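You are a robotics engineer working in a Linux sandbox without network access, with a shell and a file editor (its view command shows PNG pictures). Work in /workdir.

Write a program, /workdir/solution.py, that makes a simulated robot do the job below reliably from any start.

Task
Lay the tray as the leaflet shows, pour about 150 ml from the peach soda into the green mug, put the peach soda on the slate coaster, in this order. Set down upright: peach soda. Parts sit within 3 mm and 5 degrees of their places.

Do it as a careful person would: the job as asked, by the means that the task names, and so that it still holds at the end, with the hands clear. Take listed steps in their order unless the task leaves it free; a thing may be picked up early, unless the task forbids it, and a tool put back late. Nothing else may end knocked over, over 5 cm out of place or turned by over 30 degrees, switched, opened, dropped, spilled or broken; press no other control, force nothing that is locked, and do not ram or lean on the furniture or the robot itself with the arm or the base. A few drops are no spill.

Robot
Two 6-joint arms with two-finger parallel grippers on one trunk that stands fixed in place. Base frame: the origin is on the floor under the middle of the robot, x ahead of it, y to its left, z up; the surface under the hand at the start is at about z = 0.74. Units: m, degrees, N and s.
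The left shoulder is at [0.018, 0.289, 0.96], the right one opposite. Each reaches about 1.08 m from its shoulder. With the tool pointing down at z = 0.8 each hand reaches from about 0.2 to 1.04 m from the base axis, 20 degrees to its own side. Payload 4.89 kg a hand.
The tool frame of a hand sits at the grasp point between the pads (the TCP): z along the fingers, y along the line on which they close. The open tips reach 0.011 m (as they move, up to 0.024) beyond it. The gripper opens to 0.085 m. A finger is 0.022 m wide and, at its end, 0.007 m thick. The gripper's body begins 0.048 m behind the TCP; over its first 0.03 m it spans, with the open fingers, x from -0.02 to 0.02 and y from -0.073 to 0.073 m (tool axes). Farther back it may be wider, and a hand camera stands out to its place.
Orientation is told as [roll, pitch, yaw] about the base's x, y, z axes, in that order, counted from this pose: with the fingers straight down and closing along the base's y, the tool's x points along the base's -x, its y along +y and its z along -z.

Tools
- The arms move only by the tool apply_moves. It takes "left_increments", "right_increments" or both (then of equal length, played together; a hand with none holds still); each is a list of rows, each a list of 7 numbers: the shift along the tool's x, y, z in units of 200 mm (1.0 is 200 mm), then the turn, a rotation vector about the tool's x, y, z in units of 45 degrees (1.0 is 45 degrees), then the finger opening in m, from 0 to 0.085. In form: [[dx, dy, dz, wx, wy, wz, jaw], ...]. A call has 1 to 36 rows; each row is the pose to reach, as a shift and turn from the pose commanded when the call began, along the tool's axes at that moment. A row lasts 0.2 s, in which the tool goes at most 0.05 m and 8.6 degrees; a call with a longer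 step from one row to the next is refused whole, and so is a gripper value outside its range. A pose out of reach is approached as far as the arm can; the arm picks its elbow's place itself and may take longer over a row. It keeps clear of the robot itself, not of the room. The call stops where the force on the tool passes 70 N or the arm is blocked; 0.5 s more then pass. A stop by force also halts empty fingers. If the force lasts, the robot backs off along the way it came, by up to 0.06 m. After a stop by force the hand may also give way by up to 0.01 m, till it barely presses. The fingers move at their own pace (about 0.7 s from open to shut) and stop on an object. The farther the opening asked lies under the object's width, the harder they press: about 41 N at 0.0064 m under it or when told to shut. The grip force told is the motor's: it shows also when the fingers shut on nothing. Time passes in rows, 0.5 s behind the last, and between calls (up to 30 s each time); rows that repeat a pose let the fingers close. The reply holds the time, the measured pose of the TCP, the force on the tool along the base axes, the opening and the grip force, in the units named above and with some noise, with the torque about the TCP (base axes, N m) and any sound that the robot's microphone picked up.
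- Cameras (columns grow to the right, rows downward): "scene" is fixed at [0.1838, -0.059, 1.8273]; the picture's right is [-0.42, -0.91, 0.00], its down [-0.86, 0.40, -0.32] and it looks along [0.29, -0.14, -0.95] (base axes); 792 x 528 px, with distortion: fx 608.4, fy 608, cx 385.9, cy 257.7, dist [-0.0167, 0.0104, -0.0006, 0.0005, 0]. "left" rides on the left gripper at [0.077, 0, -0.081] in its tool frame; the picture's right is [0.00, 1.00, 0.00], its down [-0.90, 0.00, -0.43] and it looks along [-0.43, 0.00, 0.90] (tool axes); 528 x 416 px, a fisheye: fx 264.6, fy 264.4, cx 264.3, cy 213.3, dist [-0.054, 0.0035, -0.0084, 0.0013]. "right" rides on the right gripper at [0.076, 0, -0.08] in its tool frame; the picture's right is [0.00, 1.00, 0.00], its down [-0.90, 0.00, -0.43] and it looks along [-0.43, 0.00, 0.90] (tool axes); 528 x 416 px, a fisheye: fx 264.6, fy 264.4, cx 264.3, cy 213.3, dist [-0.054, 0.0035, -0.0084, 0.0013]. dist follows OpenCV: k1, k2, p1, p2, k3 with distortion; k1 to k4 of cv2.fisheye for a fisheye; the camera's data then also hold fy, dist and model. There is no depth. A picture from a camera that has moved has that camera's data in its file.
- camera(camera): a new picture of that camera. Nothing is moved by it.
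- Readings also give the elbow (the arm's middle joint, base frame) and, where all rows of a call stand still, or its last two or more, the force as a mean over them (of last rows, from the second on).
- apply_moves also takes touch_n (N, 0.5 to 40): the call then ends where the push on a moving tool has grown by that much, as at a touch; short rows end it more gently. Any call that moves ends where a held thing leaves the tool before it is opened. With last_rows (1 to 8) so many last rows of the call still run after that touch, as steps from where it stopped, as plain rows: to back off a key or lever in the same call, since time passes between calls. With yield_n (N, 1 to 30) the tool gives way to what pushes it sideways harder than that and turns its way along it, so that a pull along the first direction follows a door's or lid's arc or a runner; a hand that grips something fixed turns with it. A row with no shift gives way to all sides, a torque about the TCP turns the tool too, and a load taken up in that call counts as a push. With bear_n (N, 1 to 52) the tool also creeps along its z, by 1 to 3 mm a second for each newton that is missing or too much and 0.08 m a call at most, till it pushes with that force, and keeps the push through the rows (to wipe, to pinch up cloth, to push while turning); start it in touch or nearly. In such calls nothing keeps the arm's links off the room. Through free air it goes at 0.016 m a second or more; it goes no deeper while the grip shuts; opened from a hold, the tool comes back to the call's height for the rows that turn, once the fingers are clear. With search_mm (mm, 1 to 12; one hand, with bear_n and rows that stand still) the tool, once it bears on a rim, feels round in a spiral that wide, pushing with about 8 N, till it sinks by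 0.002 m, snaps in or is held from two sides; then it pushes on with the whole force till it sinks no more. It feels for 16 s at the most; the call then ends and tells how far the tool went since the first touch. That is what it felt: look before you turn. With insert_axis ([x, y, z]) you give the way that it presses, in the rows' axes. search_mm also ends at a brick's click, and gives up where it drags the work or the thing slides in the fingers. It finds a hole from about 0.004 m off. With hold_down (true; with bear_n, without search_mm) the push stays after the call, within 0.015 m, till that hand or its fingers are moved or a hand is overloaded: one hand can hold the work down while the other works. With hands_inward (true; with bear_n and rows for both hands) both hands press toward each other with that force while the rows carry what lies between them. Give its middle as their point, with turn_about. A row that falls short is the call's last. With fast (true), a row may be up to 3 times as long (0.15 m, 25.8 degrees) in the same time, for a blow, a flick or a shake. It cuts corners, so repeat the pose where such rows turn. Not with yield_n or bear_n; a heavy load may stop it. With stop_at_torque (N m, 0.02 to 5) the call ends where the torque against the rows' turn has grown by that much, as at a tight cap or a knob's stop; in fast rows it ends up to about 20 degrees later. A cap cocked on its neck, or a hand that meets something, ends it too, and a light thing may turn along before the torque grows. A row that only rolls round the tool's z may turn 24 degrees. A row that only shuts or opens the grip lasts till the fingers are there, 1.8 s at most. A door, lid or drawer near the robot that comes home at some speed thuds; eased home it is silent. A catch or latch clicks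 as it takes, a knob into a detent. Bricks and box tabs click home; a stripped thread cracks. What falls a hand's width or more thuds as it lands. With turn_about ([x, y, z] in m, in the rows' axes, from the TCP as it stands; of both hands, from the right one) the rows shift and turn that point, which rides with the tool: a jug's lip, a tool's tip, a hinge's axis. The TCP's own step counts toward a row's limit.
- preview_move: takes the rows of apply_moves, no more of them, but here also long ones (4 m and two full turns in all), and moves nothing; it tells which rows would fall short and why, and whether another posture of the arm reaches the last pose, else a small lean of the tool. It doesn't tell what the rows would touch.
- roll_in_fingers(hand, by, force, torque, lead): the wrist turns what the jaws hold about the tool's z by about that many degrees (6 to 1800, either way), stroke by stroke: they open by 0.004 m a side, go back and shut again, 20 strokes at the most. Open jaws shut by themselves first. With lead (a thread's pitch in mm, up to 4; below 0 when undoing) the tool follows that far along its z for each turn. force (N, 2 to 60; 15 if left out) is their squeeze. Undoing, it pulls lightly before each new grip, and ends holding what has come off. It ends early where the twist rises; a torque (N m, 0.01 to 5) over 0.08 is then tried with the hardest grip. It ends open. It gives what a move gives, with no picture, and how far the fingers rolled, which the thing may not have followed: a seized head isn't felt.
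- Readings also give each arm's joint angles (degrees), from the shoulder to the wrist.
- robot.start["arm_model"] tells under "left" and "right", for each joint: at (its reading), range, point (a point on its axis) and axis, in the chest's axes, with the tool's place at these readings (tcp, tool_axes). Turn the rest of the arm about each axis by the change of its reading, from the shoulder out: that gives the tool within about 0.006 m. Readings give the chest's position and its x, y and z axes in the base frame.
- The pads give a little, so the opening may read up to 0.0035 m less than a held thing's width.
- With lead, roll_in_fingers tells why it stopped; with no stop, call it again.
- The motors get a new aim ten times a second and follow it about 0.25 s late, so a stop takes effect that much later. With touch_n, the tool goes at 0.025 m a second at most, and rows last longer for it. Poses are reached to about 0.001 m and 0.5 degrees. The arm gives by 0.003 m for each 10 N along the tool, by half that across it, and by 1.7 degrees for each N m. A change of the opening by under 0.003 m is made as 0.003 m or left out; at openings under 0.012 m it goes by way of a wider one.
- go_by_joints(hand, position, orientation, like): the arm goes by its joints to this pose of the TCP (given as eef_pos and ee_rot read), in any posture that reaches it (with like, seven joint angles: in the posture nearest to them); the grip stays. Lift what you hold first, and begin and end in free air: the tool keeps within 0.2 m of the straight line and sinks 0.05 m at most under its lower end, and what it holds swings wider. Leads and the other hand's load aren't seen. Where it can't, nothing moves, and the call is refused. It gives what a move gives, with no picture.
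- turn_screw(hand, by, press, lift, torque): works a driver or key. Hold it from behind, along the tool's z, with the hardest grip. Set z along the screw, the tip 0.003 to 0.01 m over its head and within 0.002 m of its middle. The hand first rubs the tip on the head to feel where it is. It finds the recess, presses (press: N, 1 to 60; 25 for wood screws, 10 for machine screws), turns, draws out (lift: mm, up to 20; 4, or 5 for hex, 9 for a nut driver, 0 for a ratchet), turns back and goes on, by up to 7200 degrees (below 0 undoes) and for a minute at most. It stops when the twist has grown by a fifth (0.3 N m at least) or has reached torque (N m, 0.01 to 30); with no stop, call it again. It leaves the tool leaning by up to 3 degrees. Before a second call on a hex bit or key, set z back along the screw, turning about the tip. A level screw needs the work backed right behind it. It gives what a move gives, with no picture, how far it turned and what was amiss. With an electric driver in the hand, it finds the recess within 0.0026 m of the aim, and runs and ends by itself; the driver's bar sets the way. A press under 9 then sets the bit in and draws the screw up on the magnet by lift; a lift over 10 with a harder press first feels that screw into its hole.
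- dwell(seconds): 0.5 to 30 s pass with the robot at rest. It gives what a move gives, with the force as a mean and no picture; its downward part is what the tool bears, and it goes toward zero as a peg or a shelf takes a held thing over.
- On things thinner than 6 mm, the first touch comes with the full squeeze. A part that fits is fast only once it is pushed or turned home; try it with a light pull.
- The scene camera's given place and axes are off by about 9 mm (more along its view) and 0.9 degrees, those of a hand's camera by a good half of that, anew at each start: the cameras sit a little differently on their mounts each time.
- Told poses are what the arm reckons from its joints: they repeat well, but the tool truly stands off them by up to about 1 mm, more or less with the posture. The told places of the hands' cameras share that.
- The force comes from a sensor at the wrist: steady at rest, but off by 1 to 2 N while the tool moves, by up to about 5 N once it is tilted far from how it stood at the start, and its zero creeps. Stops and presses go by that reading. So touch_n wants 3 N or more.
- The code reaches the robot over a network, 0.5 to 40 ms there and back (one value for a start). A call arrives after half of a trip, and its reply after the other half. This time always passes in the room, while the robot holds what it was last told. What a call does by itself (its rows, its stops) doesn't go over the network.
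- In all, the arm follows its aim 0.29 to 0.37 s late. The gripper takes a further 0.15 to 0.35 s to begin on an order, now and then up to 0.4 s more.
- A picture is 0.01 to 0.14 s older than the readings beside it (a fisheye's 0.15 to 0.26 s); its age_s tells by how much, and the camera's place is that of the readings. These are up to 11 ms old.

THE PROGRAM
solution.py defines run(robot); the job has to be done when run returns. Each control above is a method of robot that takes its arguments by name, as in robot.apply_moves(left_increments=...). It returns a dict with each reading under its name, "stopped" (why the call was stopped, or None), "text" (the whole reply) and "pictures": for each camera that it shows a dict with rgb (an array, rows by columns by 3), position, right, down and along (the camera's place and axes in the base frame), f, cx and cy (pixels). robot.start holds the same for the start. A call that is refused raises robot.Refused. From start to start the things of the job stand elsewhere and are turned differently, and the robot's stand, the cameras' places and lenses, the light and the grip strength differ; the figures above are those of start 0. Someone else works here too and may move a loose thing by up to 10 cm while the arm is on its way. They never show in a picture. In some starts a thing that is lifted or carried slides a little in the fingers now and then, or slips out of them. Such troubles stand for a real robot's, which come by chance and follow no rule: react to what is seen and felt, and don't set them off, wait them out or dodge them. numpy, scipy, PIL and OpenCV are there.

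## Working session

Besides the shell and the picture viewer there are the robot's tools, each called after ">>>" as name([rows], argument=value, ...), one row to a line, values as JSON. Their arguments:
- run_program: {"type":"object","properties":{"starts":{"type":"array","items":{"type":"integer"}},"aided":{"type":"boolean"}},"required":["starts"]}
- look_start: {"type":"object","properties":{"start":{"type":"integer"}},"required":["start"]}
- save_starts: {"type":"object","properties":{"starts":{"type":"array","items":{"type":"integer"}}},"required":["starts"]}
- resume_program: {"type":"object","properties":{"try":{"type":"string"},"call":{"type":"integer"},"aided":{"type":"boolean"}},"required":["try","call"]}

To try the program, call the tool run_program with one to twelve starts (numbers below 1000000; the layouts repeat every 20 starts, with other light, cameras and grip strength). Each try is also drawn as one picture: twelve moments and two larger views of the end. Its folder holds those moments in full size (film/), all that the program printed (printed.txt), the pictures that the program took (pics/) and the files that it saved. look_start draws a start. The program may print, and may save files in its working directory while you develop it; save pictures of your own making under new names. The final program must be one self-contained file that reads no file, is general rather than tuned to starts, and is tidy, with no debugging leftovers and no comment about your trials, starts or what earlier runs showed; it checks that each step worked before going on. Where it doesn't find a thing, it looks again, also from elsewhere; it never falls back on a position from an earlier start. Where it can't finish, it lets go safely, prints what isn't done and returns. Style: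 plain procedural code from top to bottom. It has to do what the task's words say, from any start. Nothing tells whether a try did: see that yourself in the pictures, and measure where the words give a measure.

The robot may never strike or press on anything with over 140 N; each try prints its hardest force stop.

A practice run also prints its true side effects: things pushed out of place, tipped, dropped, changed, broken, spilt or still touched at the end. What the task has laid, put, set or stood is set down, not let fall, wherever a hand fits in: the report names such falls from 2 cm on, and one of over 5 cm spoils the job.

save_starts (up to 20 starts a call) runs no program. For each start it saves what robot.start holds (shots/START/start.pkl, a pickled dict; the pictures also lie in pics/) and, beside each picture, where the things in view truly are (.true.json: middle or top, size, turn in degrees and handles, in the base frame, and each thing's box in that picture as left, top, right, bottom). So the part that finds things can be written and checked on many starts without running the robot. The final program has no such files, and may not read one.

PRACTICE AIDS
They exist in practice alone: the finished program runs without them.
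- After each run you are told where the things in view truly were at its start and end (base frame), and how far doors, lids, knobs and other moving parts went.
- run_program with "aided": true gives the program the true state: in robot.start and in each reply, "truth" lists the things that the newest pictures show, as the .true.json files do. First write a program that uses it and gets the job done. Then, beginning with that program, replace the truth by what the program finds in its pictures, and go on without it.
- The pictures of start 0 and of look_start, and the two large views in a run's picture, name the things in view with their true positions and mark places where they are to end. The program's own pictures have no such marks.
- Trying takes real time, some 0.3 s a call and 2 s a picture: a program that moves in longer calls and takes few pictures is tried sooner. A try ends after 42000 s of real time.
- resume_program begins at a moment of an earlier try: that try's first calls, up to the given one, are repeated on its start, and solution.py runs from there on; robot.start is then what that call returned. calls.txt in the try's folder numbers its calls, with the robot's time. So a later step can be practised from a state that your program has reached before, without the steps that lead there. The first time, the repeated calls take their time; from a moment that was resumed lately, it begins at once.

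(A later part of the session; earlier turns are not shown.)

```bash
cd /workdir/dev; sed -n 1,330p p7_lay.py
```

```text
# ---------------------------------------------------------------- choosing a grip

# For each kind: its width in the jaws; the openings before and in the grip; the height of the pinch on
# it and the pinch's distance from the fingertips; how deep it sinks into its seat, and how much of that
# may seem to be missing; the hand's yaws relative to it; the turns that make no difference to it; the
# leans of the hand to choose from.
Grip = namedtuple("Grip", "width wide tight height depth seat play yaws turns leans")
ALL_ROUND, FROM_ABOVE = tuple(range(0, 360, 15)), (0, 15, 30)
GRIPS = {"saucer": Grip(0.078, WIDE, 0.073, 0.012, 0.006, 0.005, 0.002, ALL_ROUND, ALL_ROUND, (0, 15)),
         "mug": Grip(0.0735, WIDE, 0.067, 0.078, 0.018, 0.012, 0.005, (165, 180, 195), (0,), FROM_ABOVE),
         "pot": Grip(0.062, WIDE, 0.056, 0.037, 0.015, 0.012, 0.005, ALL_ROUND, ALL_ROUND, FROM_ABOVE),
         "lime": Grip(0.0067, 0.035, 0.0063, 0.014, 0.009, 0.024, 0.006, (0, 180), (0, 180), FROM_ABOVE),
         "lid": Grip(0.016, 0.045, 0.011, 0.025, 0.008, 0.008, 0.005, ALL_ROUND, ALL_ROUND, (0, 15)),
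         "straw": Grip(0.008, 0.035, 0.003, 0.147, 0.018, 0.026, 0.012, ALL_ROUND, ALL_ROUND, FROM_ABOVE),
         "stirrer": Grip(0.018, 0.04, 0.013, 0.132, 0.015, 0.026, 0.012, ALL_ROUND, ALL_ROUND, FROM_ABOVE),
         "pick": Grip(0.015, 0.04, 0.010, 0.084, 0.012, 0.026, 0.012, ALL_ROUND, ALL_ROUND, FROM_ABOVE),
         "bottle": Grip(0.0575, WIDE, 0.051, 0.088, 0.015, 0.0, 0.015, ALL_ROUND, ALL_ROUND, (65,))}
SHAFT_GRIP = GRIPS["straw"]._replace(wide=0.03)
# Lean and yaw, in a lying stick's axes, of the grips from which the hand can stand it up.
LYING_GRIPS = ((45, [0]), (55, [0]), (65, [0]), (75, [0]), (-65, [180]), (-75, [180]))
BASES = {"mug": ("left saucer", SAUCER_FLOOR * UP), "pot": ("right saucer", SAUCER_FLOOR * UP),
         "lime": ("mug", MUG_RIM * X + MUG_HEIGHT * UP), "lid": ("pot", (POT_HEIGHT - LID_PLUG) * UP),
         "bottle": ("coaster", COASTER_HEIGHT * UP)}


def grip_of(name):
    return GRIPS[kind_of(name)]


def goal_of(name):
    """The place where a thing is to end."""
    things = state["things"]
    tray = things["tray"]
    if name in RECESSES:
        return combined(tray, (np.r_[RECESSES[name], RECESS_FLOOR], np.eye(3)))
    if name in SOCKETS:
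        return combined(tray, (np.r_[SOCKETS[name], SOCKET_FLOOR], np.eye(3)))
    base, offset = BASES[name]
    point = (things[base][0] + goal_of(base)[0]) / 2 if base in RECESSES else things[base][0]
    return point + tray[1] @ offset, tray[1] @ turn(UP, 90.0 * (name == "mug"))


def grip_poses(hand, grip, place, yaws, lean):
    """Poses in which a hand grips a thing at a place, for yaws and a lean counted in the thing's own axes.

    A lying stick is pinched with the pads' lower corners.
    """
    point, axes = place
    pinch = point + (grip.height + 0.008 * abs(np.sin(np.radians(lean))) * (grip.depth < 0.01)) * axes[:, 2]
    if tilt_of(place) < 8:
        axes = turn(UP, bearing(axes[:, 0]))
    tools = axes @ turn(UP, yaws) @ turn(Y, -lean) @ FINGERS_DOWN
    down = axes[:, 0] @ tools[0]
    from_tip = 0.011 * np.sign(down[0].round(3)) * X - grip.width / 2 * down if is_lying(place) else -grip.depth * UP
    return facing_poses(hand, np.array([pose_of(pinch - tool @ (fingertip(grip.width) * UP + from_tip), tool)
                                        for tool in tools]))


def way_out(name, poses):
    """The shift that takes open fingers well clear of a thing."""
    return 0.125 * UP - 0.03 * tool_axes(poses)[..., 2] if name == "bottle" else 0.085 * UP


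def seats_of(name):
    """A thing itself and what it sits in: the fingers clear these by the way it is gripped."""
    seats = {"mug": ["left saucer"], "pot": ["right saucer"], "lime": ["dish", "mug"], "lid": ["pot"]}
    return name, *seats.get(name, [])


def grip_costs(hand, name, poses):
    return awkwardness(hand, poses, grip_of(name).wide, seats_of(name), way_out(name, poses))


def plan_grip(name, place, blocked=()):
    """The cost, hand, lean and yaw that suit best both to take a thing and to set it down."""
    grip, options = grip_of(name), []
    ways = LYING_GRIPS if is_lying(place) else [(lean, grip.yaws) for lean in grip.leans]
    for hand in HANDS:
        for lean, yaws in ways:
            poses = grip_poses(hand, grip, place, yaws, lean)
            setting = grip_costs(hand, name, grip_poses(hand, grip, goal_of(name), ALL_ROUND, lean))
            for yaw, pose, cost in zip(yaws, poses, grip_costs(hand, name, poses)):
                cost += min(setting[(yaw + spin) % 360 // 15] for spin in grip.turns)
                cost += 10 * sum(abs(wrap(pose[3] - bad[3], 180)) + 2 * abs(pose[4] - bad[4]) < 35 for bad in blocked)
                cost += 0.12 * (abs(lean) - ways[0][0]) + 4 * (name == "bottle" and hand == "left")
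                options.append((cost, hand, lean, yaw))
    return min(options)


# ---------------------------------------------------------------- finding what has fallen

def middle_of(name, place):
    """The middle of a stick; the foot of any other thing."""
    return place[0] + STICK_LENGTH.get(name, 0.0) / 2 * place[1][:, 2]


def laid_down(name, middle, along):
    """The place of a lying stick, with its x downward."""
    left = unit(np.cross(UP, along))
    return middle - STICK_LENGTH[name] / 2 * along, np.stack([np.cross(left, along), left, along], 1)


def shaft_of(name, place):
    return place[0] + np.outer(np.linspace(0, STICK_LENGTH[name]), place[1][:, 2])


def lies_on_table(name, place):
    return middle_of(name, place)[2] < TABLE + 0.0105


def fallen_guesses(name, views, middle, span):
    """Places where the colours in the views suit a thing that has fallen on the table or the tray."""
    guesses = []
    for level in TABLE + np.array([0.0, TRAY_FLOOR, TRAY_WALL]):
        for _, (point, axes) in likely_places(kind_of(name), views, level, middle, span, count=3):
            if name == "pick":
                guesses += [laid_down(name, point + 0.005 * UP - 0.038 * along, along)
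                            for along in heading(bearing(axes[:, 0]) + np.arange(0, 360, 20))]
            elif name in STICK_LENGTH:
                guesses.append(laid_down(name, point + 0.005 * UP, axes[:, 0]))
            else:
                guesses.append(with_handle((point, axes), views)[0] if name == "mug" else (point, axes))
    return [guess for guess in guesses if is_free(name, guess)]


def fit_fallen(name, guess, views):
    """Fit a thing's outline at any height and slope. Returns the place and how well it fits."""
    if name in STICK_LENGTH and not is_lying(guess):
        return refined(name, guess, views)
    outline = OUTLINES[kind_of(name)]
    place, share = fit_outline(outline, guess, views, np.diag([0.005, 0.005, 0.01, 0.12, 0.12, 0.15]),
                               (9, 6, 4, 2.5), middle_of(name, guess))
    if name in STICK_LENGTH:
        middle, along = middle_of(name, place), place[1][:, 2]
        place = laid_down(name, middle, along)
        if lies_on_table(name, place):
            slope = (GRIPS[name].width / 2 - STICK_RADIUS) / GRIPS[name].height
            middle = np.r_[middle[:2], TABLE + STICK_RADIUS + slope * STICK_LENGTH[name] / 2]
            place, share = refined(name, laid_down(name, middle, unit(heading(bearing(along)) + slope * UP)), views)
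        shaft = shaft_of(name, place)
        share *= shaft[:, 2].min() > TABLE - 0.002
        share *= name != "straw" or colour_share(views, "steel", shaft[None])[0] > 0.2
    elif tilt_of(place) < 8:
        upright = place[0], turn(UP, bearing(place[1][:, 0]))
        place, share = fit_outline(outline, upright, views, ON_TABLE + np.diag([0, 0, 0.005, 0, 0, 0]))
    return place, share * is_free(name, (middle_of(name, place), place[1]))


def best_fallen(name, guesses, views, least):
    fits = sorted([fit_fallen(name, guess, views) for guess in guesses], key=lambda fit: -fit[1])
    return fits[0][0] if fits[0][1] > least else None


def views_round(point):
    """Views of a point from three sides, taken by the nearer hand."""
    hand = min(HANDS, key=lambda side: norm(point - arm_base(side)))
    return [look_down(hand, point - 0.035 * heading(yaw), yaw=yaw)
            for yaw in arm_heading(hand, point) + np.array([-115, 0, 115])]


def find_fallen(hand, name, left_at):
    """Find a thing that has left a hand at a point, however it lies now."""
    things = state["things"]
    known = [things.pop(name), goal_of(name)]

    def found(seen):
        place = best_fallen(name, known + fallen_guesses(name, seen[-1:], *WHOLE_TABLE), seen[-1:], 0.5)
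        if place:
            middle = middle_of(name, place)
            views = views_round(middle)
            place = best_fallen(name, [place, *known, *fallen_guesses(name, views, middle[:2], 0.2)], views, 0.56)
        if place:
            things[name] = place
        return bool(place)

    look_around(name, found, [look_down(hand, left_at)])
    if name == "straw" and is_lying(things[name]):
        both_ways = things[name], laid_down(name, middle_of(name, things[name]), -things[name][1][:, 2])
        things[name] = min(both_ways, key=lambda place: norm(place[0] - left_at))


# ---------------------------------------------------------------- taking

def follow_block(views):
    """Refine the block's place, and with it the places of the sticks in it."""
    things = state["things"]
    block, share = fit_outline(block_outline, things["block"], views, ON_TABLE / 5)
    if share > 0.5:
        for name in set(STICK_LENGTH) - set(state["taken"]):
            things[name] = combined(block, relative(things["block"], things[name]))
        things["block"] = block


def close_in(name, blocked):
    """Bring a hand up to a thing till two views in a row show it there. Returns the hand and its grip pose."""
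    things, grip = state["things"], grip_of(name)
    for attempt in range(6):
        cost, hand, lean, yaw = plan_grip(name, things[name], blocked)
        lying = name in STICK_LENGTH and is_lying(things[name])
        if lying and (cost > (99 if attempt else 15) or not lies_on_table(name, things[name])):
            lay_in_the_open(name)
            continue
        if cost >= 100:
            raise RuntimeError(f"no hand can bring the {name} to its place")
        park(OTHER[hand])
        state["jaw"][hand], planned = grip.wide, things[name][0]
        pose = grip_poses(hand, grip, things[name], [yaw], lean)[0]
        travel(hand, shifted(pose, way_out(name, pose)), rest=3)
        for nearer in (True, False):
            views = [take_view(hand)]
            if name in STICK_LENGTH and name not in state["taken"]:
                follow_block(views)
            if not still_there(name, views, 0.3 if lying else 0.55):
                if name in state["taken"]:
                    find_fallen(hand, name, planned)
                else:
                    find_again(hand, name, views)
                break
            if norm(things[name][0] - planned) > 0.02:
                break
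            pose = grip_poses(hand, grip, things[name], [yaw], lean)[0]
            if not nearer:
                return hand, pose
            go(hand, [shifted(pose, way_out(name, pose) * 0.6)], rest=3)
    raise RuntimeError(f"the {name} could not be seen from close by")


def between_pads(hand, name):
    """A thing's place in the tool's axes once the pads have centred it."""
    point, axes = relative(measured(hand), state["things"][name])
    height, flat = grip_of(name).height, np.array([1.0, 0.0, 1.0])
    up = unit(axes[:, 2] * flat)
    left = unit(np.cross(up, {"mug": axes[:, 0], "lime": axes[:, 0] * flat}.get(name, np.cross(Y, up))))
    return (point + height * axes[:, 2]) * flat - height * up, np.stack([np.cross(left, up), left, up], 1)


def is_holding(hand):
    """Whether the jaws press on something of the width that they were shut for."""
    return reading(hand, "grip_force") > 0.6 and abs(reading(hand, "opening") - state["width"][hand]) < 0.0045


def squeeze(hand, name, grip):
    """Shut the jaws on a thing. The lime's grip is so light that the jaws may stop short of it at first."""
    set_jaw(hand, grip.tight)
    for _ in range(12):
        if name != "lime" or reading(hand, "grip_force") > 1.4:
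            return
        set_jaw(hand, grip.width + 0.007)
        set_jaw(hand, grip.tight)


def grasp(hand, name, grip, pose):
    """Feel down to a grip pose, shut the jaws and lift. Returns whether the hand has got the thing."""
    state["width"][hand] = grip.width
    for _ in range(2):
        touched = move(hand, [shifted(pose, way_out(name, pose) / 2), pose], step=0.005, touch_n=6)
        short = measured(hand)[0][2] - pose[2]
        if not touched or short < 0.003:
            go(hand, [shifted(pose, (short + 0.001) * UP) if touched else pose], rest=1)
            squeeze(hand, name, grip)
            break
    if is_holding(hand):
        state["load"][hand] = name, between_pads(hand, name)
        state["taken"][name] = pose
        go(hand, [shifted(pose, (0.02 + grip.seat) * UP)], step=0.012)
        return True
    set_jaw(hand, grip.wide)
    go(hand, [shifted(pose, way_out(name, pose))], step=0.02)
    return False


def take(name):
    """Grip a thing and lift it clear. Returns the hand that holds it."""
    blocked = []
    for _ in range(4):
        hand, pose = close_in(name, blocked)
        if grasp(hand, name, grip_of(name), pose):
            return hand
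        blocked.append(pose)
    raise RuntimeError(f"the {name} could not be gripped")


def shaft_pinches(hand, name, place):
    """Poses in which a hand pinches a lying stick somewhere along its shaft, and their costs."""
    poses = np.concatenate([grip_poses(hand, SHAFT_GRIP._replace(height=height), place, [yaw], sign * lean)
                            for height in np.arange(0.008, GRIPS[name].height - 0.025, 0.005)
                            for lean in range(45, 136, 15) for sign, yaw in ((1, 0), (-1, 180))])
    costs = [awkwardness(hand, poses, opening, [name], way_out(name, poses)) for opening in (0.012, SHAFT_GRIP.wide)]
    return poses, np.max(costs, 0) + 60 * norm(poses[:, :2] - middle_of(name, place)[:2])


def open_places(name):
    """Places for a lying stick on the spots from which other things were taken, the handiest first."""
    posts = posts_in_room([name])
    places = [laid_down(name, np.r_[pose[:2], TABLE + STICK_RADIUS], along)
              for pose in state["taken"].values() for along in heading(np.arange(120, 241, 30))]
    return sorted((place for place in places if is_free(name, place)
                   and (cdist(shaft_of(name, place)[:, :2], posts[:, :2]) - posts[:, 3]).min() > 0.025),
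                  key=lambda place: plan_grip(name, place)[0])


def lay_in_the_open(name):
    """Move a fallen stick to where a hand has room to take it by its top."""
    here, options = {hand: shaft_pinches(hand, name, state["things"][name]) for hand in HANDS}, []
    for place in open_places(name)[:6]:
        for hand, (poses, costs) in here.items():
            ends, end_costs = shaft_pinches(hand, name, place)
            options += [(cost, hand, pose, end)
                        for cost, pose, end in zip(costs + end_costs, poses, ends) if cost < 100]
    if not options:
        raise RuntimeError(f"the {name} lies where no hand can take it")
    _, hand, pose, end = min(options, key=lambda option: option[0])
    park(OTHER[hand])
    state["jaw"][hand] = SHAFT_GRIP.wide
    travel(hand, shifted(pose, way_out(name, pose)))
    if grasp(hand, name, SHAFT_GRIP, pose):
        travel(hand, shifted(end, 0.03 * UP))
        move(hand, [end], step=0.003, touch_n=3)
        let_go(hand)
    find_fallen(hand, name, state["things"][name][0])


def band_slide(view, place):
    """Roughly how far the held bottle's red band shows below where it is expected."""
    slides = np.arange(-0.02, 0.07, 0.002)
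    band = near_edge((camera_pose(view)[0] - place[0]) @ place[1], BOTTLE_RADIUS, 0.0885, UP, ANY, 35)[:, 0]
    colours = sample(view["image"], project(view, place[0] + (band - slides[:, None, None] * UP) @ place[1].T))
    redness = np.clip(colours @ RED / (colours @ LIGHT + 0.05), 0, 0.4).mean(1)
    return slides[np.argmax(np.convolve(redness, np.ones(7), "same"))]
```

```bash
cd /workdir/dev; sed -n 331,570p p7_lay.py; cat p9_run.py
```

```text
def follow_bottle(hand, view):
    """See whether the bottle has slid or turned between the pads."""
    place, closing, still = combined(view["tool"], state["load"][hand][1]), view["tool"][1][:, 1], np.zeros(3)
    across, _, up = place[1].T
    freedom = np.array([np.r_[0.004 * up, still], np.r_[0.001 * closing, still], np.r_[0.0005 * across, still],
                        np.r_[still, 0.12 * closing], np.r_[still, 0.002 * across]]).T
    slide = band_slide(view, place)
    fits = [search_outline(held_bottle_outline, (place[0] - guess * up, place[1]), [view], freedom, (14, 6, 2.5),
                           view["tool"][0] + 0.004 * view["tool"][1][:, 2]) for guess in {0.0, slide * (slide > 0.005)}]
    seen, share = max(fits, key=lambda fit: fit[1])
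    point, axes = relative(place, seen)
    if share > 0.5 and (abs(point[2]) > 0.003 or tilt_of((point, axes)) > 2.5):
        change = point * [1, 0, 1], turn(Y, np.degrees(np.arcsin(axes[0, 2])))
        state["load"][hand] = "bottle", combined(state["load"][hand][1], change)


def follow_slide(hand, view):
    """See whether a low thing has slid down in the fingers."""
    name, held = state["load"][hand]
    place, closing, still = combined(view["tool"], held), view["tool"][1][:, 1], np.zeros(3)
    freedom = np.array([np.r_[0.004 * UP, still], np.r_[0.001 * closing, still],
                        np.r_[still, 0.02 * closing * (name != "lime")], np.r_[still, 0.03 * UP * (name == "mug")]]).T
    height = grip_of(name).height
    pinch = place[0] + height * place[1][:, 2]
    (point, axes), share = fit_outline(OUTLINES[kind_of(name)], place, [view], freedom, (12, 5, 2.5), pinch)
    slide = point + height * axes[:, 2] - pinch
    if share > 0.45 and slide[2] < -0.0015:
        state["load"][hand] = name, relative(view["tool"], (point - (slide @ closing) * closing, axes))


def check_load(hand):
    """Make sure that the hand still holds its thing, and see how. Returns the view that this took."""
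    name, view = state["load"][hand][0], take_view(hand)
    if not is_holding(hand):
        raise RuntimeError(f"the {name} has slipped out of the fingers")
    if name == "bottle":
        follow_bottle(hand, view)
    elif name not in ("lid", *STICK_LENGTH):
        follow_slide(hand, view)
    return view


# ---------------------------------------------------------------- setting down

def pose_for(hand, goal, yaw):
    """The pose near a yaw in which the hand has its load at a goal."""
    name, (point, axes) = state["load"][hand]
    pose = pose_of(goal[0], goal[1] @ axes.T)
    pose[3] = yaw + wrap(pose[3] - yaw, 360 / len(grip_of(name).turns))
    return shifted(pose, -tool_axes(pose) @ point)


def best_yaw(hand, goal):
    name = state["load"][hand][0]
    poses = facing_poses(hand, np.array([pose_for(hand, goal, yaw) for yaw in grip_of(name).turns]))
    return poses[np.argmin(grip_costs(hand, name, poses) + np.abs(poses[:, 3] - current_pose(hand)[3]) / 300), 3]


def check_seat(hand, name, views):
    """Refine the place where a thing is to go. Returns False if that has been moved away."""
    things, base = state["things"], "coaster" if name == "bottle" else "tray"
    before = things[base]
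    if base == "tray" and abs(current_pose(hand)[4]) > 35:
        return True  # a hand that leans so far sees too little of the tray
    if not still_there(base, views, 0.3):
        find_again(hand, base, views)
        return False
    if name == "bottle" and norm(things[base][0] - before[0]) < 0.012:
        things[base] = before  # this flat view tells less than the one from above did
    if name == "lime":
        still_there("mug", views)
    return True


def lower(hand, pose, leeway):
    """Lower the load till it touches, and dab round that spot till it sinks into its seat. Returns whether it did."""
    name = state["load"][hand][0]
    grip, deepest = grip_of(name), -0.002 if name == "lime" else -0.008
    over = np.r_[pose[:2], measured(hand)[0][2], pose[3:]]
    move(hand, [over, shifted(pose, (grip.seat + 0.005) * UP)], step=0.004, touch_n=4)
    for count in range(24 if name in STICK_LENGTH else 8):
        aim = shifted(pose, 0.0013 * leeway * np.sqrt(count) * heading(137.5 * count))
        if count:
            clear = max(measured(hand)[0][2] - pose[2], grip.seat) + 0.004
            go(hand, [np.r_[measured(hand)[0][:2], pose[2] + clear, pose[3:]], shifted(aim, clear * UP)])
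        move(hand, [shifted(aim, deepest * UP)], step=0.002, touch_n=4)
        if not is_holding(hand):
            raise RuntimeError(f"the {name} has slipped out of the fingers")
        if measured(hand)[0][2] - pose[2] < leeway * grip.play:
            return True
    return False


def let_go(hand):
    """Open the fingers where the load stands and draw them clear."""
    name, held = state["load"].pop(hand)
    state["things"][name] = combined(measured(hand), held)
    set_jaw(hand, grip_of(name).wide)
    pose = current_pose(hand)
    go(hand, [shifted(pose, way_out(name, pose))], step=0.025, rest=3)


def put_back(hand):
    """Set what a hand holds down where it was taken from."""
    name = state["load"][hand][0]
    pose = pose_for(hand, state["things"][name], state["taken"][name][3])
    park(OTHER[hand])
    travel(hand, shifted(pose, (grip_of(name).seat + 0.025) * UP), eased=True)
    lower(hand, pose, 1.4)
    let_go(hand)


def set_down(hand):
    """Carry the load to its place, seat it there and let go. Returns False where it does not go in."""
    name = state["load"][hand][0]
    grip = grip_of(name)
    for leeway in (1.0, 1.2, 1.4):
        yaw, above = best_yaw(hand, goal_of(name)), (grip.seat + 0.025) * UP
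        travel(hand, shifted(pose_for(hand, goal_of(name), yaw), above), rest=3, eased=name == "bottle")
        if check_seat(hand, name, [check_load(hand)]) and lower(hand, pose_for(hand, goal_of(name), yaw), leeway):
            let_go(hand)
            point, axes = state["things"][name]
            state["things"][name] = np.r_[point[:2], goal_of(name)[0][2]], turn(UP, bearing(axes[:, 0]))
            return True
        go(hand, [shifted(current_pose(hand), 0.025 * UP)], step=0.02)
    return False


def misplacement(hand, name):
    """Look how far a thing that was set down is from its place, in parts of what is allowed."""
    things, pose, goal = state["things"], current_pose(hand), goal_of(name)[0]
    if name == "bottle":
        views = [look_down(hand, goal, 1.05)]
    elif abs(pose[4]) > 35 or norm(pose[:2] - goal[:2]) > 0.03:
        views = [look_down(hand, goal, goal[2] + STICK_LENGTH.get(name, 0.05) + 0.08)]
    else:
        views = [take_view(hand)]
    still_there("coaster" if name == "bottle" else "tray", views, 0.3)
    if name in STICK_LENGTH:
        things[name] = goal_of(name)
    if not still_there(name, views, 0.4 if name == "bottle" else 0.55):
        find_fallen(hand, name, goal)
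    place = relative(goal_of(name), things[name])
    turned = abs(wrap(bearing(place[1][:, 0]), 180)) if name in ("mug", "lime") else 0.0
    off = norm(np.r_[middle_of(name, place)[:2], place[0][2]]) / (0.007 if name == "bottle" else 0.003)
    return max(off, turned / 5, tilt_of(place) / 7)


def centre_between_jaws(hand, name, along):
    """Line a thing up in its seat by shutting the jaws on it along a bearing."""
    grip, yaw = GRIPS[name], current_pose(hand)[3]
    poses = grip_poses(hand, grip, goal_of(name), ALL_ROUND, 0)
    costs = grip_costs(hand, name, poses)
    pose = poses[np.argmin(costs + np.abs(wrap(poses[:, 3] + 90 - along, 180)) / 5 + np.abs(poses[:, 3] - yaw) / 200)]
    if costs.min() < 100:
        state["jaw"][hand] = grip.wide
        travel(hand, shifted(pose, 0.07 * UP), rest=3)
        if not move(hand, [pose], step=0.005, touch_n=5):
            set_jaw(hand, grip.width - 0.002)
            set_jaw(hand, grip.width + 0.004)
            set_jaw(hand, grip.wide)
        go(hand, [shifted(pose, 0.06 * UP)], step=0.02, rest=3)


def straighten(hand, name):
    """Stand a stick that leans in its socket upright."""
    centre_between_jaws(hand, name, bearing(state["things"][name][1][:, 2]))


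def lid_is_down(hand):
    """Feel for the top of the lid's knob with the shut fingers."""
    pose = pose_at(goal_of("lid")[0] + (LID_HEIGHT + fingertip(0.0)) * UP, current_pose(hand)[3])
    state["jaw"][hand] = 0.0
    travel(hand, shifted(pose, 0.02 * UP), rest=3)
    move(hand, [shifted(pose, -0.005 * UP)], step=0.0015, touch_n=3)
    rise = measured(hand)[0][2] - pose[2]
    go(hand, [shifted(pose, 0.07 * UP)], step=0.02)
    set_jaw(hand, WIDE)
    return rise < 0.002


def seat_lid(hand):
    """Where the lid sits cocked on the rim, line it up with the pot so that it drops in. Returns whether it is down."""
    for along in (0, 90, 45, 135):
        if lid_is_down(hand):
            return True
        centre_between_jaws(hand, "pot", along)
    return lid_is_down(hand)


def settle(hand, name):
    """The misplacement of a thing that was set down, once a cocked lid or a leaning stick has been put right."""
    if name == "lid" and not seat_lid(hand):
        return np.inf
    error = misplacement(hand, name)
    for _ in range(8):
        if name in STICK_LENGTH and 0.65 < error < 2:
            straighten(hand, name)
            error = misplacement(hand, name)
    return error


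def bring(name):
    """Take a thing to its place, and again where it does not sit well."""
    for allowed in (0.42 if name in RECESSES else 0.6, 0.7, 0.85, 1.0):
        hand = next(iter(state["load"]), None) or take(name)
        if not set_down(hand):
            put_back(hand)
        elif settle(hand, name) < (1.0 if name in STICK_LENGTH else allowed):
            state["laid"].add(name)
            return
    raise RuntimeError(f"the {name} does not go into its place")


def review(allowed_lean):
    """Look over the light parts again and put them right. A stick may rock over well after it was let go."""
    for _ in range(8):
        all_well = True
        for name in ("lime", "straw", "stirrer", "pick", "lid"):
            hand = min(HANDS, key=lambda side: norm(goal_of(name)[0] - arm_base(side)))
            error = misplacement(hand, name)
            if name in SOCKETS and allowed_lean < error < 2:
                straighten(hand, name)
                error, all_well = settle(hand, name), False
            if error > 1.2:
                state["laid"].discard(name)
                despite_slips(bring, name)
                all_well = False
        if all_well:
            return
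        wait(20)
    raise RuntimeError("a part does not stay at its place")


# ---------------------------------------------------------------- the job

def despite_slips(work, name):
    """Do some work with a thing. Where that slips out of the fingers, find it and begin again."""
    for _ in range(4):
        try:
            return work(name)
        except RuntimeError:
            emptied = [hand for hand in state["load"] if not is_holding(hand)]
            if not emptied:
                raise
        print(f"The {name} slipped out of the fingers.")
        state["load"].clear()
        find_fallen(emptied[0], name, measured(emptied[0])[0])
    raise RuntimeError(f"the {name} keeps slipping out of the fingers")


def run(robot):
    state.clear()
    state.update(robot=robot, reply=robot.start, things={}, load={}, width={}, taken={}, laid=set(),
                 jaw=dict.fromkeys(HANDS, WIDE), mount={hand: np.zeros(6) for hand in HANDS})
    parts = "left saucer", "right saucer", "mug", "pot", "lime", "lid", "straw", "stirrer", "pick"
    steps = [(f"lay the {name}", despite_slips, bring, name) for name in parts]
    steps += [("check the tray", review, 0.68), ("pour the soda", despite_slips, serve, "bottle"),
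              ("put the bottle on the coaster", despite_slips, bring, "bottle"), ("the last check", review, 0.8)]
    try:
        survey()
        while steps:
            _, work, *arguments = steps[0]
            work(*arguments)
            steps.pop(0)
        print("The tray is laid, the soda is poured and the bottle stands on the coaster.")
    except (RuntimeError, robot.Refused) as trouble:
        print(f"Stopped, as {trouble}. Not done: {', '.join(step[0] for step in steps)}.")
    try:
        for hand in list(state["load"]):
            put_back(hand)
        for hand in HANDS:
            park(hand)
    except (RuntimeError, robot.Refused) as trouble:
        print(f"The hands stay where they are, as {trouble}.")
```

```bash
cd /workdir/dev; cat p5_arm.py p8_pour.py; cat hooks.py
```

```text
# ---------------------------------------------------------------- reach and clearance

# Upright cylinders (x, y, radius, top) that cover each thing.
POSTS = {
    "tray": [*((x, y, 0.005, TRAY_WALL) for x in (-0.086, 0.086) for y in np.linspace(-0.156, 0.156, 27)),
             *((x, y, 0.005, TRAY_WALL) for y in (-0.156, 0.156) for x in np.linspace(-0.074, 0.074, 13)),
             *((x, y, SOCKET_RADIUS, SOCKET_TOP) for x, y in SOCKETS.values())],
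    "leaflet": [(x, y, 0.018, z)
                for x, y, z in on_leaflet(grid(np.linspace(-0.05, 0.35, 14), np.linspace(0.03, 0.3, 8)))],
    "saucer": [(0, 0, 0.039, 0.016)], "pot": [(0, 0, 0.031, POT_HEIGHT)], "dish": [(0, 0, 0.073, DISH_HEIGHT)],
    "lid": [(0, 0, 0.031, 0.014), (0, 0, 0.008, LID_HEIGHT)], "coaster": [(0, 0, 0.07, COASTER_HEIGHT)],
    "mug": [(0, 0, 0.037, MUG_HEIGHT), (0.047, 0, 0.009, 0.078), (0.063, 0, 0.009, 0.078)],
    "lime": [(x, 0, 0.006, LIME_RADIUS) for x in np.linspace(-0.018, 0.018, 5)],
    "block": [(0, y, 0.03, BLOCK_HEIGHT) for y in np.linspace(-0.048, 0.048, 5)],
    "straw": [(0, 0, 0.005, STICK_LENGTH["straw"])], "stirrer": [(0, 0, 0.01, STICK_LENGTH["stirrer"])],
    "pick": [(0, 0, 0.008, STICK_LENGTH["pick"])],
    "bottle": [(0, 0, BOTTLE_RADIUS, 0.175), (0, 0, 0.017, BOTTLE_HEIGHT)],
}


def kind_of(name):
    return name.split()[-1]


def arm_joints(hand, poses):
    """For each pose: the elbow, the forearm's end, the two wrist joints and the arm's heading."""
    base, along = arm_base(hand), tool_axes(poses)[:, :, 2]
    wrist = poses[:, :3] - HAND_LENGTH * along
    facing = arm_heading(hand, wrist)
    left = heading(facing + 90)
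    knuckle = wrist - WRIST_LINK * unit(np.cross(along, left))
    end = knuckle + SIDE[hand] * WRIST_ASIDE * left
    span, forward = norm(end - base)[:, None], unit(end - base)
    part = np.minimum((span ** 2 + UPPER_ARM ** 2 - FOREARM ** 2) / (2 * span), UPPER_ARM)
    elbow = base + part * forward + np.sqrt(UPPER_ARM ** 2 - part ** 2) * np.cross(forward, left)
    return elbow, end, knuckle, wrist, facing


def slack(hand, poses):
    """How far (m) each pose lies within what the arm can reach; negative where it lies outside."""
    _, end, knuckle, wrist, facing = arm_joints(hand, poses)
    out, along = end - arm_base(hand), tool_axes(poses)[:, :, 2]
    outward = np.minimum(SIDE[hand] * wrap(bearing(along) - facing), 90)
    fold = norm(along[:, :2]) * np.sin(np.radians(outward))
    over_base = np.interp(wrist[:, 2], [0.98, 1.05], [0.0, 0.06])
    stretch = [0.805 - norm(out), norm(out) - 0.23 + over_base, (out * heading(facing)).sum(1) - 0.17 + over_base / 3]
    body = [np.minimum(joint[:, 0] - 0.22, norm((joint - arm_base(OTHER[hand]))[:, :2]) - 0.33)
            for joint in (wrist, knuckle)]
    twist = np.abs(poses[:, 3] - facing) + 0.6 * np.abs(poses[:, 4])
    return np.min([*stretch, *body, 0.3 * (0.79 - fold), 0.4 * (0.935 + fold), 0.002 * (167 - twist)], 0)


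def hand_balls(opening):
    """Balls (x, y, z, radius) that cover the gripper and its camera, in the tool's axes."""
    half, tip = opening / 2, fingertip(opening)
    finger = np.array([(-0.007, half + 0.0035, tip - 0.004, 0.005), (0.007, half + 0.0035, tip - 0.004, 0.005),
                       (0, half + 0.004, tip - 0.022, 0.012), (0, half + 0.012, tip - 0.045, 0.016),
                       (0, 0.03 + 0.55 * half, -0.066, 0.022), (0, 0.018, -0.07, 0.025), (0, 0.04, -0.095, 0.025)])
    body = [(0, 0, -0.115, 0.043), (0, 0, -0.155, 0.042), (0, 0, -0.195, 0.045),
            (0.082, 0, -0.093, 0.028), (0.055, 0, -0.12, 0.025)]
    return np.r_[finger, finger * [1, -1, 1, 1], body]


def load_balls(hand):
    """Small balls on the outside of what a hand holds, in the tool's axes."""
    if hand not in state["load"]:
        return np.zeros((0, 4))
    name, (point, axes) = state["load"][hand]
    spots = np.concatenate([ring(radius, height, 6) + [x, y, 0] for x, y, radius, top in POSTS[kind_of(name)]
                            for height in np.linspace(-top if name == "lime" else 0, top, 2 + int(top / 0.05))])
    return np.c_[point + spots @ axes.T, np.full(len(spots), 0.002)]


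def arm_balls(hand, poses, tool_balls):
    """Centres (for each pose) and radii of balls that cover the tool and the arm up to the elbow."""
    elbow, end, knuckle, wrist, _ = arm_joints(hand, poses)
    links = [wrist, knuckle, (knuckle + end) / 2, *(end + part * (elbow - end) for part in np.linspace(0, 1, 6))]
    tool = poses[:, None, :3] + tool_balls[:, :3] @ tool_axes(poses).transpose(0, 2, 1)
    return np.concatenate([tool, np.stack(links, 1)], 1), np.r_[tool_balls[:, 3], [0.06] * 4, [0.052] * 4, 0.08]


def posts_in_room(ignoring):
    held = [name for name, _ in state["load"].values()]
    posts = [np.zeros((1, 4))]
    for name, (point, axes) in state["things"].items():
        if name not in ignoring and name not in held:
            own = np.array(POSTS[kind_of(name)], float)
            posts.append(np.c_[point + own[:, [0, 1, 3]] @ axes.T, own[:, 2]])
    return np.concatenate(posts)


def clearance(hand, poses, tool_balls, ignoring=(), other_poses=None):
    """For each pose, the gap (m) between the arm and the things or the other arm."""
    centres, radii = arm_balls(hand, poses, tool_balls)
    spots, posts = centres.reshape(-1, 3), posts_in_room(ignoring)
    aside, above = cdist(spots[:, :2], posts[:, :2]) - posts[:, 3], spots[:, 2:] - posts[:, 2]
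    gaps = np.sqrt((np.maximum(aside, 0) ** 2 + np.maximum(above, 0) ** 2).min(1))
    other = OTHER[hand]
    other_poses = current_pose(other)[None] if other_poses is None else other_poses
    others, sizes = arm_balls(other, other_poses, np.r_[hand_balls(state["jaw"][other]), load_balls(other)])
    apart = (cdist(spots, others.reshape(-1, 3)) - np.tile(sizes, len(others))).min(1)
    return (np.minimum(gaps, apart - 0.02).reshape(len(poses), -1) - radii).min(1)


def awkwardness(hand, poses, opening, ignoring, rise):
    """How ill each pose suits for work, with the way to it from rise away. From 100 on it can't be done."""
    stages = [poses + np.c_[part * np.broadcast_to(rise, (len(poses), 3)), np.zeros((len(poses), 3))]
              for part in (0.0, 0.5, 1.0)]
    parked = parking(OTHER[hand])[None]
    room = np.min([clearance(hand, stage, hand_balls(opening), ignoring, parked) for stage in stages], 0)
    reach = np.min([slack(hand, stage) for stage in stages], 0)
    twist = np.abs(poses[:, 3] - arm_joints(hand, poses)[4])
    return (np.interp(room, [0.0, 0.001, 0.012, 0.04], [100, 20, 3, 0])
            + np.interp(reach, [0.0, 0.001, 0.012, 0.04], [100, 4, 0.5, 0]) + twist / 120)


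def facing_poses(hand, poses):
    """The same poses, with their yaws counted as the wrist can turn."""
    facing = arm_joints(hand, poses)[4]
    return np.c_[poses[:, :3], facing + wrap(poses[:, 3] - facing), poses[:, 4:]]


def within_reach(hand, pose, least=0.003, span=0.4):
    """A pose drawn in or pushed out, by up to span, as far as the arm's reach needs it."""
    outward = unit((pose[:3] - arm_base(hand)) * [1, 1, 0])
    poses = np.array([shifted(pose, out * outward) for out in sorted(np.arange(-span, span + 0.005, 0.01), key=abs)])
    return poses[np.argmax(slack(hand, poses) > least)]


def raised_to(hand, pose, level):
    least = min(slack(hand, pose[None])[0], 0.002) - 0.002
    return within_reach(hand, shifted(pose, max(level - pose[2], 0.0) * UP), least, 0.12)


def plain_ways(ends):
    for up, over in ends:
        yield [up, over]
        for ahead in (-0.08, 0.1):
            yield [up, shifted((up + over) / 2, ahead * X), over]


def detours(ends):
    """Ever wider ways with two bends."""
    chance = np.random.default_rng(0)
    for spread in np.linspace(0.3, 1.0, 2000):
        up, over = ends[chance.integers(len(ends))]
        bends = np.outer([0.25, 0.75], over - up) + spread * chance.normal(0, [0.2, 0.2, 0, 30, 0, 0], (2, 6))
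        yield [up, *(up + bends), over]


def route(hand, start, goal):
    """Corners of the lowest clear way up, across and down to a goal."""
    balls = np.r_[hand_balls(WIDE if hand not in state["load"] else state["jaw"][hand]), load_balls(hand)]
    least = min(slack(hand, np.array([start, goal])).min(), 0.0) - 0.005
    ends = [(raised_to(hand, start, level), raised_to(hand, goal, level))
            for level in max(start[2], goal[2]) + np.arange(0.0, 0.36, 0.02)]
    best, best_room = None, 0.003
    for ways in (plain_ways(ends), detours(ends)):
        for way in ways:
            across = np.r_[way[0][None], sample_path(way, 0.02, 8)]
            room = clearance(hand, across, balls).min() if slack(hand, across).min() > least else 0.0
            if room > best_room:
                best, best_room = [*way, goal], room
            if room > 0.025:
                break
        if best:
            return best
    raise RuntimeError(f"there is no clear way for the {hand} hand")


def travel(hand, goal, **options):
    go(hand, route(hand, current_pose(hand), goal), **options)


def parking(hand):
    return pose_at([0.36, 0.7 * SIDE[hand], 1.1], 30 * SIDE[hand])


def park(hand):
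    if norm(measured(hand)[0] - parking(hand)[:3]) > 0.02:
        travel(hand, parking(hand))


def look_from(hand, pose):
    state["jaw"][hand] = WIDE
    travel(hand, pose, rest=3)
    return take_view(hand)


def look_down(hand, point, level=1.03, yaw=0.0):
    """A view from above a point, or from as near to that as the hand gets."""
    park(OTHER[hand])
    return look_from(hand, within_reach(hand, pose_at([*point[:2], level], yaw)))


# ---------------------------------------------------------------- pouring

WANTED_ML, MUG_FLOOR, FOAM_SECONDS = 150.0, 0.01, 10.0
# The bottle's lip by its tilt: how far it stays short of the mug's middle, and how high over the rim.
LIP_TILTS = (0, 30, 50, 65, 75, 85, 95)
LIP_SHORT = (0.06, 0.025, 0.006, 0.006, 0.006, 0.006, 0.008)
LIP_HIGH = (0.23, 0.16, 0.09, 0.046, 0.03, 0.021, 0.018)
SAFE_TILT, FIRST_TILT, LAST_TILT, ML_PER_DEGREE = 55.0, 66.0, 105.0, 18.0


def mug_radius(height):
    return np.interp(height, [MUG_FLOOR, MUG_HEIGHT], [0.0284, 0.0339])


def wall_blueness(view, heights):
    """How blue the mug's far wall looks along rings at these heights, away from the lime."""
    mug = state["things"]["mug"][0]
    around = heading(bearing(mug - camera_pose(view)[0]) - SIDE[view["hand"]] * np.linspace(-20, 50, 29))
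    wall = mug + mug_radius(heights)[:, None, None] * around + heights[:, None, None] * UP
    return sample(view["image"], project(view, wall)) @ [0.0, -0.55, 1.0]


def ml_in_mug(view, empty):
    """The amount in the mug, from the height up to which its wall looks bluer than in the empty mug.

    The stream and its drops are bluer too, so the least changed part of each ring counts.
    """
    heights = np.arange(0.002, 0.0855, 0.0005)
    change = np.percentile(wall_blueness(view, heights) - wall_blueness(empty, heights), 30, axis=1)
    steps = [min(change[k - 8:k].mean(), np.median(change[:k]) + 0.04) - change[k + 1:k + 9].mean()
             for k in range(8, len(heights) - 8)]
    if max(steps) < 0.03:
        return 0.0
    wet_below = np.cumsum(np.clip(change / 0.04 - 1, -1, 1))[8:-8]
    k = 8 + int(np.argmax(steps + 0.0003 * wet_below))
    wet, dry = change[k - 8:k - 4].mean(), change[k + 5:k + 9].mean()
    level = heights[k - 6] + 0.0005 * (np.clip((change[k - 6:k + 7] - dry) / max(wet - dry, 0.01), 0, 1).sum() - 0.5)
    return max(1e6 * np.pi * mug_radius((level + MUG_FLOOR) / 2) ** 2 * (level - MUG_FLOOR), 1.0)


def pouring_poses(hand, yaw, tilts):
    """The poses in which the bottle is tilted so far toward yaw, its lip over the mug and beside the lime."""
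    _, (point, axes) = state["load"][hand]
    aim = state["things"]["mug"][0] + MUG_HEIGHT * UP - 0.004 * SIDE[hand] * heading(yaw + 90)
    poses = []
    for tilt in tilts:
        lip = aim - np.interp(tilt, LIP_TILTS, LIP_SHORT) * heading(yaw) + np.interp(tilt, LIP_TILTS, LIP_HIGH) * UP
        pose = pose_of(lip, turn(UP, yaw) @ turn(Y, tilt) @ axes.T)
        poses.append(shifted(pose, -tool_axes(pose) @ (point + axes @ [BOTTLE_MOUTH, 0.0, BOTTLE_HEIGHT])))
    return np.array(poses)


def tilt_bottle(hand, yaw, tilt, rest=0):
    start = tilt_of(combined(measured(hand), state["load"][hand][1]))
    tilts = np.linspace(start, tilt, 2 + int(abs(tilt - start) / 7))[1:]
    go(hand, pouring_poses(hand, yaw, tilts), step=0.049, swing=8.4, rest=rest)


def pouring_yaw(hand):
    def cost(yaw):
        poses = pouring_poses(hand, yaw, LIP_TILTS)
        return awkwardness(hand, poses, state["jaw"][hand], ["mug"], 0.0 * UP).max() + abs(abs(yaw) - 50) / 10
    return min(-SIDE[hand] * np.arange(20, 61, 5), key=cost)


def watch(watcher, point, busy):
    """Look at a point from its side with the free hand, clear of the other hand's busy poses."""
    side = SIDE[watcher]
    poses = np.array([pose_at(point + [ahead, side * aside, 1.3 * aside - 0.02], 0, 0, -side * 30)
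                      for aside in np.arange(0.11, 0.2, 0.01) for ahead in (0.04, 0.07, 0.01)])
    room = clearance(watcher, poses, hand_balls(WIDE), other_poses=busy)
    return look_from(watcher, poses[np.argmax(np.minimum(room, 0.02) - (slack(watcher, poses) < 0))])


def pour(hand, yaw, empty, tilt, poured):
    """Tilt the bottle on, watching the level, till the mug holds enough; then tilt back. Returns the last tilt."""
    tilt_bottle(hand, yaw, tilt)
    history = [(state["reply"]["t"] - 0.8, poured)] * 2
    while True:
        check_load(hand)
        seen = ml_in_mug(take_view(OTHER[hand]), empty)
        level_lost = poured > 0.6 * WANTED_ML and seen < poured - 20
        poured = np.clip(seen, poured - 3, poured + 35)
        history.append((state["reply"]["t"], poured))
        rate = max((poured - history[-3][1]) / (history[-1][0] - history[-3][0]), 0.0)
        missing = WANTED_ML + 1.5 - poured
        if missing <= 0.45 * rate or level_lost or tilt >= LAST_TILT or len(history) > 60:
            break
        wanted_rate = np.clip((missing - 1.1 * rate) / 1.5, 10, 20)
        tilt += np.clip(0.75 * rate / ML_PER_DEGREE + 0.5 * (wanted_rate ** 0.5 - rate ** 0.5), -1.5, 2.5)
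        tilt_bottle(hand, yaw, tilt)
    tilt_bottle(hand, yaw, SAFE_TILT)
    return tilt


def take_by_the_middle(name):
    """Take the bottle. Where it slides far down as it is lifted, set it back and take it anew."""
    for _ in range(4):
        hand = take(name)
        check_load(hand)
        foot, axes = state["load"][hand][1]
        if -foot @ axes[:, 2] < GRIPS[name].height + 0.012:
            return hand
        put_back(hand)
    raise RuntimeError(f"the {name} keeps sliding in the fingers")


def serve(name):
    """Take the bottle and pour the wanted amount into the mug."""
    hand = take_by_the_middle(name)
    yaw, watcher = pouring_yaw(hand), OTHER[hand]
    travel(hand, pouring_poses(hand, yaw, [0])[0], eased=True)
    view = watch(watcher, state["things"]["mug"][0] + MUG_HEIGHT * UP, pouring_poses(hand, yaw, LIP_TILTS))
    if not still_there("mug", [view], 0.4):
        raise RuntimeError("the mug is not under the bottle")
    try:
        check_load(hand)
        tilt_bottle(hand, yaw, SAFE_TILT, rest=2)
        check_load(hand)
        tilt_bottle(hand, yaw, SAFE_TILT)
        empty, tilt, poured = take_view(watcher), FIRST_TILT, 0.0
        for _ in range(3):
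            if poured < WANTED_ML - 15:
                tilt = pour(hand, yaw, empty, tilt, poured) - 3
                poured = ml_in_mug(take_view(watcher), empty)
            if poured < WANTED_ML - 15:
                wait(FOAM_SECONDS)
                poured = ml_in_mug(take_view(watcher), empty)
    finally:
        if is_holding(hand):
            tilt_bottle(hand, yaw, 0)
    print(f"About {poured:.0f} ml are in the mug.")
    if poured < 0.7 * WANTED_ML:
        raise RuntimeError("too little soda came out of the bottle")
    park(watcher)



# ======== dev hooks
import pickle, time, traceback
np.set_printoptions(precision=1,suppress=True,linewidth=200)
DEV={'n':0,'truth':None,'last':{}}
NM={'saucer':'cork saucer','pot':'olive pot','lid':'olive pot lid','mug':'green mug','lime':'lime slice','block':'straw block','coaster':'slate coaster','bottle':'peach soda','tray':'drinks tray','straw':'steel straw','stirrer':'stirrer','pick':'olive pick'}
MID={'saucer':(0,0,.008),'pot':(0,0,.025),'lid':(0,0,.016),'mug':(.0175,0,.044),'lime':(0,0,0),'block':(0,0,.018),'coaster':(0,0,.004),'bottle':(0,0,.107),'tray':(0,0,.0205),'straw':(0,0,.08),'stirrer':(0,0,.0705),'pick':(0,0,.0465)}
def log(*a):
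    with open('log.txt','a') as f: print(f"{state['reply'].get('t',0):6.1f}",*a,file=f)
def versus(name,place=None):
    k=kind_of(name); place=state['things'].get(name) if place is None else place
    if place is None: return 'none'
    if k not in NM: return f"{place[0]*1000}"
    c=place[0]+place[1]@MID[k]; L=[t for t in DEV['truth'] or [] if t['name']==NM[k] and 'centre' in t]
    s=f"{c*1000} tilt {tilt_of(place):.1f} yaw {bearing(place[1][:,0]):.1f}"
    if not L: return s
    t=min(L,key=lambda t:norm(t['centre']-c))
    return s+f" | err {(c-t['centre'])*1000} ttilt {t['tilt']}"+(f" tyaw {t['yaw']}" if k in('mug','lime') else '')
def wrapped(fn,after=None,before=None):
    f=globals()[fn]
    def g(*a,**k):
        if before: before(*a,**k)
        r=f(*a,**k)
        if after: after(r,*a,**k)
        return r
    globals()[fn]=g
def take_view(hand):
    r=state['robot'].camera(camera=hand); DEV['n']+=1; DEV['truth']=r.get('truth')
    pickle.dump({'hand':hand,'picture':dict(r['pictures'][hand]),'reply':{k:v for k,v in state['reply'].items() if k not in('pictures','truth')},'truth':r.get('truth'),
                 'state':{k:v for k,v in state.items() if k not in('robot','reply')}},open(f"v{DEV['n']}.pkl",'wb'))
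    log(f"view v{DEV['n']}",hand)
    for t in DEV['truth'] or []:
        if 'centre' in t and 'saucer' not in t['name'] and 'slat' not in t['name']:
            o=DEV['last'].get(t['name']); DEV['last'][t['name']]=np.array(t['centre'])
            if o is not None and norm(o-t['centre'])>0.004 and t['name'] not in [NM[kind_of(n)] for n in set(state['taken'])-state['laid']]+[DEV.get('cur')]: log('!!MOVED',t['name'],o*1000,t['centre'],t['tilt'])
    return make_view(hand,r['pictures'][hand])
def _mv(r,hand,corners,**k):
    DEV['truth']=state['reply'].get('truth')
    if hand in state['load']:
        n,held=state['load'][hand]; c=combined(measured(hand),held); c=c[0]+c[1]@MID[kind_of(n)]
        L=[t for t in DEV['truth'] or [] if t['name']==NM[kind_of(n)] and 'centre' in t]
        if L:
            t=min(L,key=lambda t:norm(t['centre']-c)); d=(t['centre']-measured(hand)[0])@measured(hand)[1]*1000
            if DEV.get('inhand',(0,))[0]==n and norm(d-DEV['inhand'][1])>1.9: log('!!SLID',n,d-DEV['inhand'][1],'ttilt',t['tilt'])
            DEV['inhand']=n,d
    elif not state['load']: DEV.pop('inhand',0)
    snd=[l for l in state['reply']['text'].split('\n') if not l.startswith(('left_','right_','chest','t:','left joints','right joints'))and 'as much as was asked' not in l and l.strip()]
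    if r or snd or 'touch_n' in k: log('  move',hand,'off',(measured(hand)[0]-corners[-1][:3])*1000,'F',reading(hand,'ft_force'),'TOUCH' if r and 'as much as' in r else '','!!'+' '.join(snd)[:300] if snd else '')
wrapped('move',_mv)
wrapped('fit_outline',lambda r,*a,**k:DEV.update(q=r[1]))
wrapped('set_jaw',lambda r,hand,o:log('  jaw',hand,round(o*1000,1),round(r*1000,1),'N',reading(hand,'grip_force')))
wrapped('calibrate',lambda r,hand,*a:log('calibrate',hand,state['mount'][hand]*1000,round(r[1],2)))
wrapped('spot',lambda r,name,*a,**k:log('spot',name,r,versus(name)))
wrapped('still_there',lambda r,name,*a,**k:log('  there' if r else '!!NOT there',name,f"q {DEV['q']:.2f}",versus(name)))
wrapped('plan_grip',lambda r,name,*a:len(a)>1 and log('plan',name,round(r[0]),r[1:]))
wrapped('search_outline',lambda r,*a,**k:DEV.update(q=r[1]))
wrapped('best_fallen',lambda r,name,g,v,l:log('!!fallen',name,len(v),versus(name,r) if r else None))
wrapped('take',lambda r,name:DEV.update(cur=NM[kind_of(name)]))
wrapped('check_load',lambda r,hand,*a:log('  load',state['load'][hand][0],f"q {DEV['q']:.2f}",'d',(state['load'][hand][1][0]-DEV['held'])*1000,versus(state['load'][hand][0],combined(measured(hand),state['load'][hand][1]))),lambda hand,*a:DEV.update(held=state['load'][hand][1][0]))
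wrapped('lower',lambda r,hand,pose,*a:log('  lower' if r else '!!lower failed',(measured(hand)[0]-pose[:3])*1000,pose[3:]))
wrapped('misplacement',lambda r,hand,name,*a:log('SITS' if r<.6 else '!!SITS NOT',name,round(r,2),(state['things'][name][0]-goal_of(name)[0])*1000,f"tilt {tilt_of(state['things'][name]):.1f}"))
wrapped('route',lambda r,hand,*a:log('  route',hand,len(r),'z',round(r[0][2],3),'to',r[-1]*[1000,1000,1000,1,1,1]))
wrapped('ml_in_mug',lambda r,*a:log('  ML',round(r,1),'real',round(time.time()-DEV['t0'])))
wrapped('tilt_bottle',lambda r,h,y,b,**k:log('  tilt',round(b,1),'real',round(time.time()-DEV['t0'])))
wrapped('lid_is_down',lambda r,h:log('  lid down' if r else '!!LID COCKED',versus('lid')))
wrapped('put_back',before=lambda h:log('!!put back'))
DEV['t0']=time.time()
_run=run
def run(robot):
    _run(robot); log('END')
```

```bash
cd /workdir; ls runs | tail -20; cat runs/023_start208/calls.txt | sed -n 125,150p | cut -c1-220; for r in 021 022; do echo == $r; cat runs/${r}_start208/log.txt | cut -c1-170 | head -60; done
```

```text
018_start115
018_start116
018_start117
018_start118
018_start119
019_start200
019_start201
019_start202
019_start203
019_start204
019_start205
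019_start206
019_start207
019_start208
019_start209
020_start202
020_start208
021_start208
022_start208
023_start208
125 215.7 s apply_moves
126 216.7 s apply_moves
127 218.4 s apply_moves
128 219.4 s apply_moves
129 220.9 s apply_moves
130 222.2 s apply_moves
131 224.2 s apply_moves
132 225.2 s dwell
133 225.3 s camera
134 227.1 s apply_moves
135 230.8 s apply_moves
136 232.2 s apply_moves
137 234.1 s apply_moves
138 234.2 s camera
139 239.5 s apply_moves
140 245.5 s apply_moves
141 245.5 s camera
142 246.9 s apply_moves
143 246.9 s camera
144 249.7 s apply_moves
145 250.7 s apply_moves
146 252.9 s apply_moves
147 254.1 s apply_moves
148 255.9 s apply_moves
149 256.0 s camera
150 257.8 s apply_moves
== 021
== 022cat: runs/021_start208/log.txt: No such file or directory
cat: runs/022_start208/log.txt: No such file or directory
```

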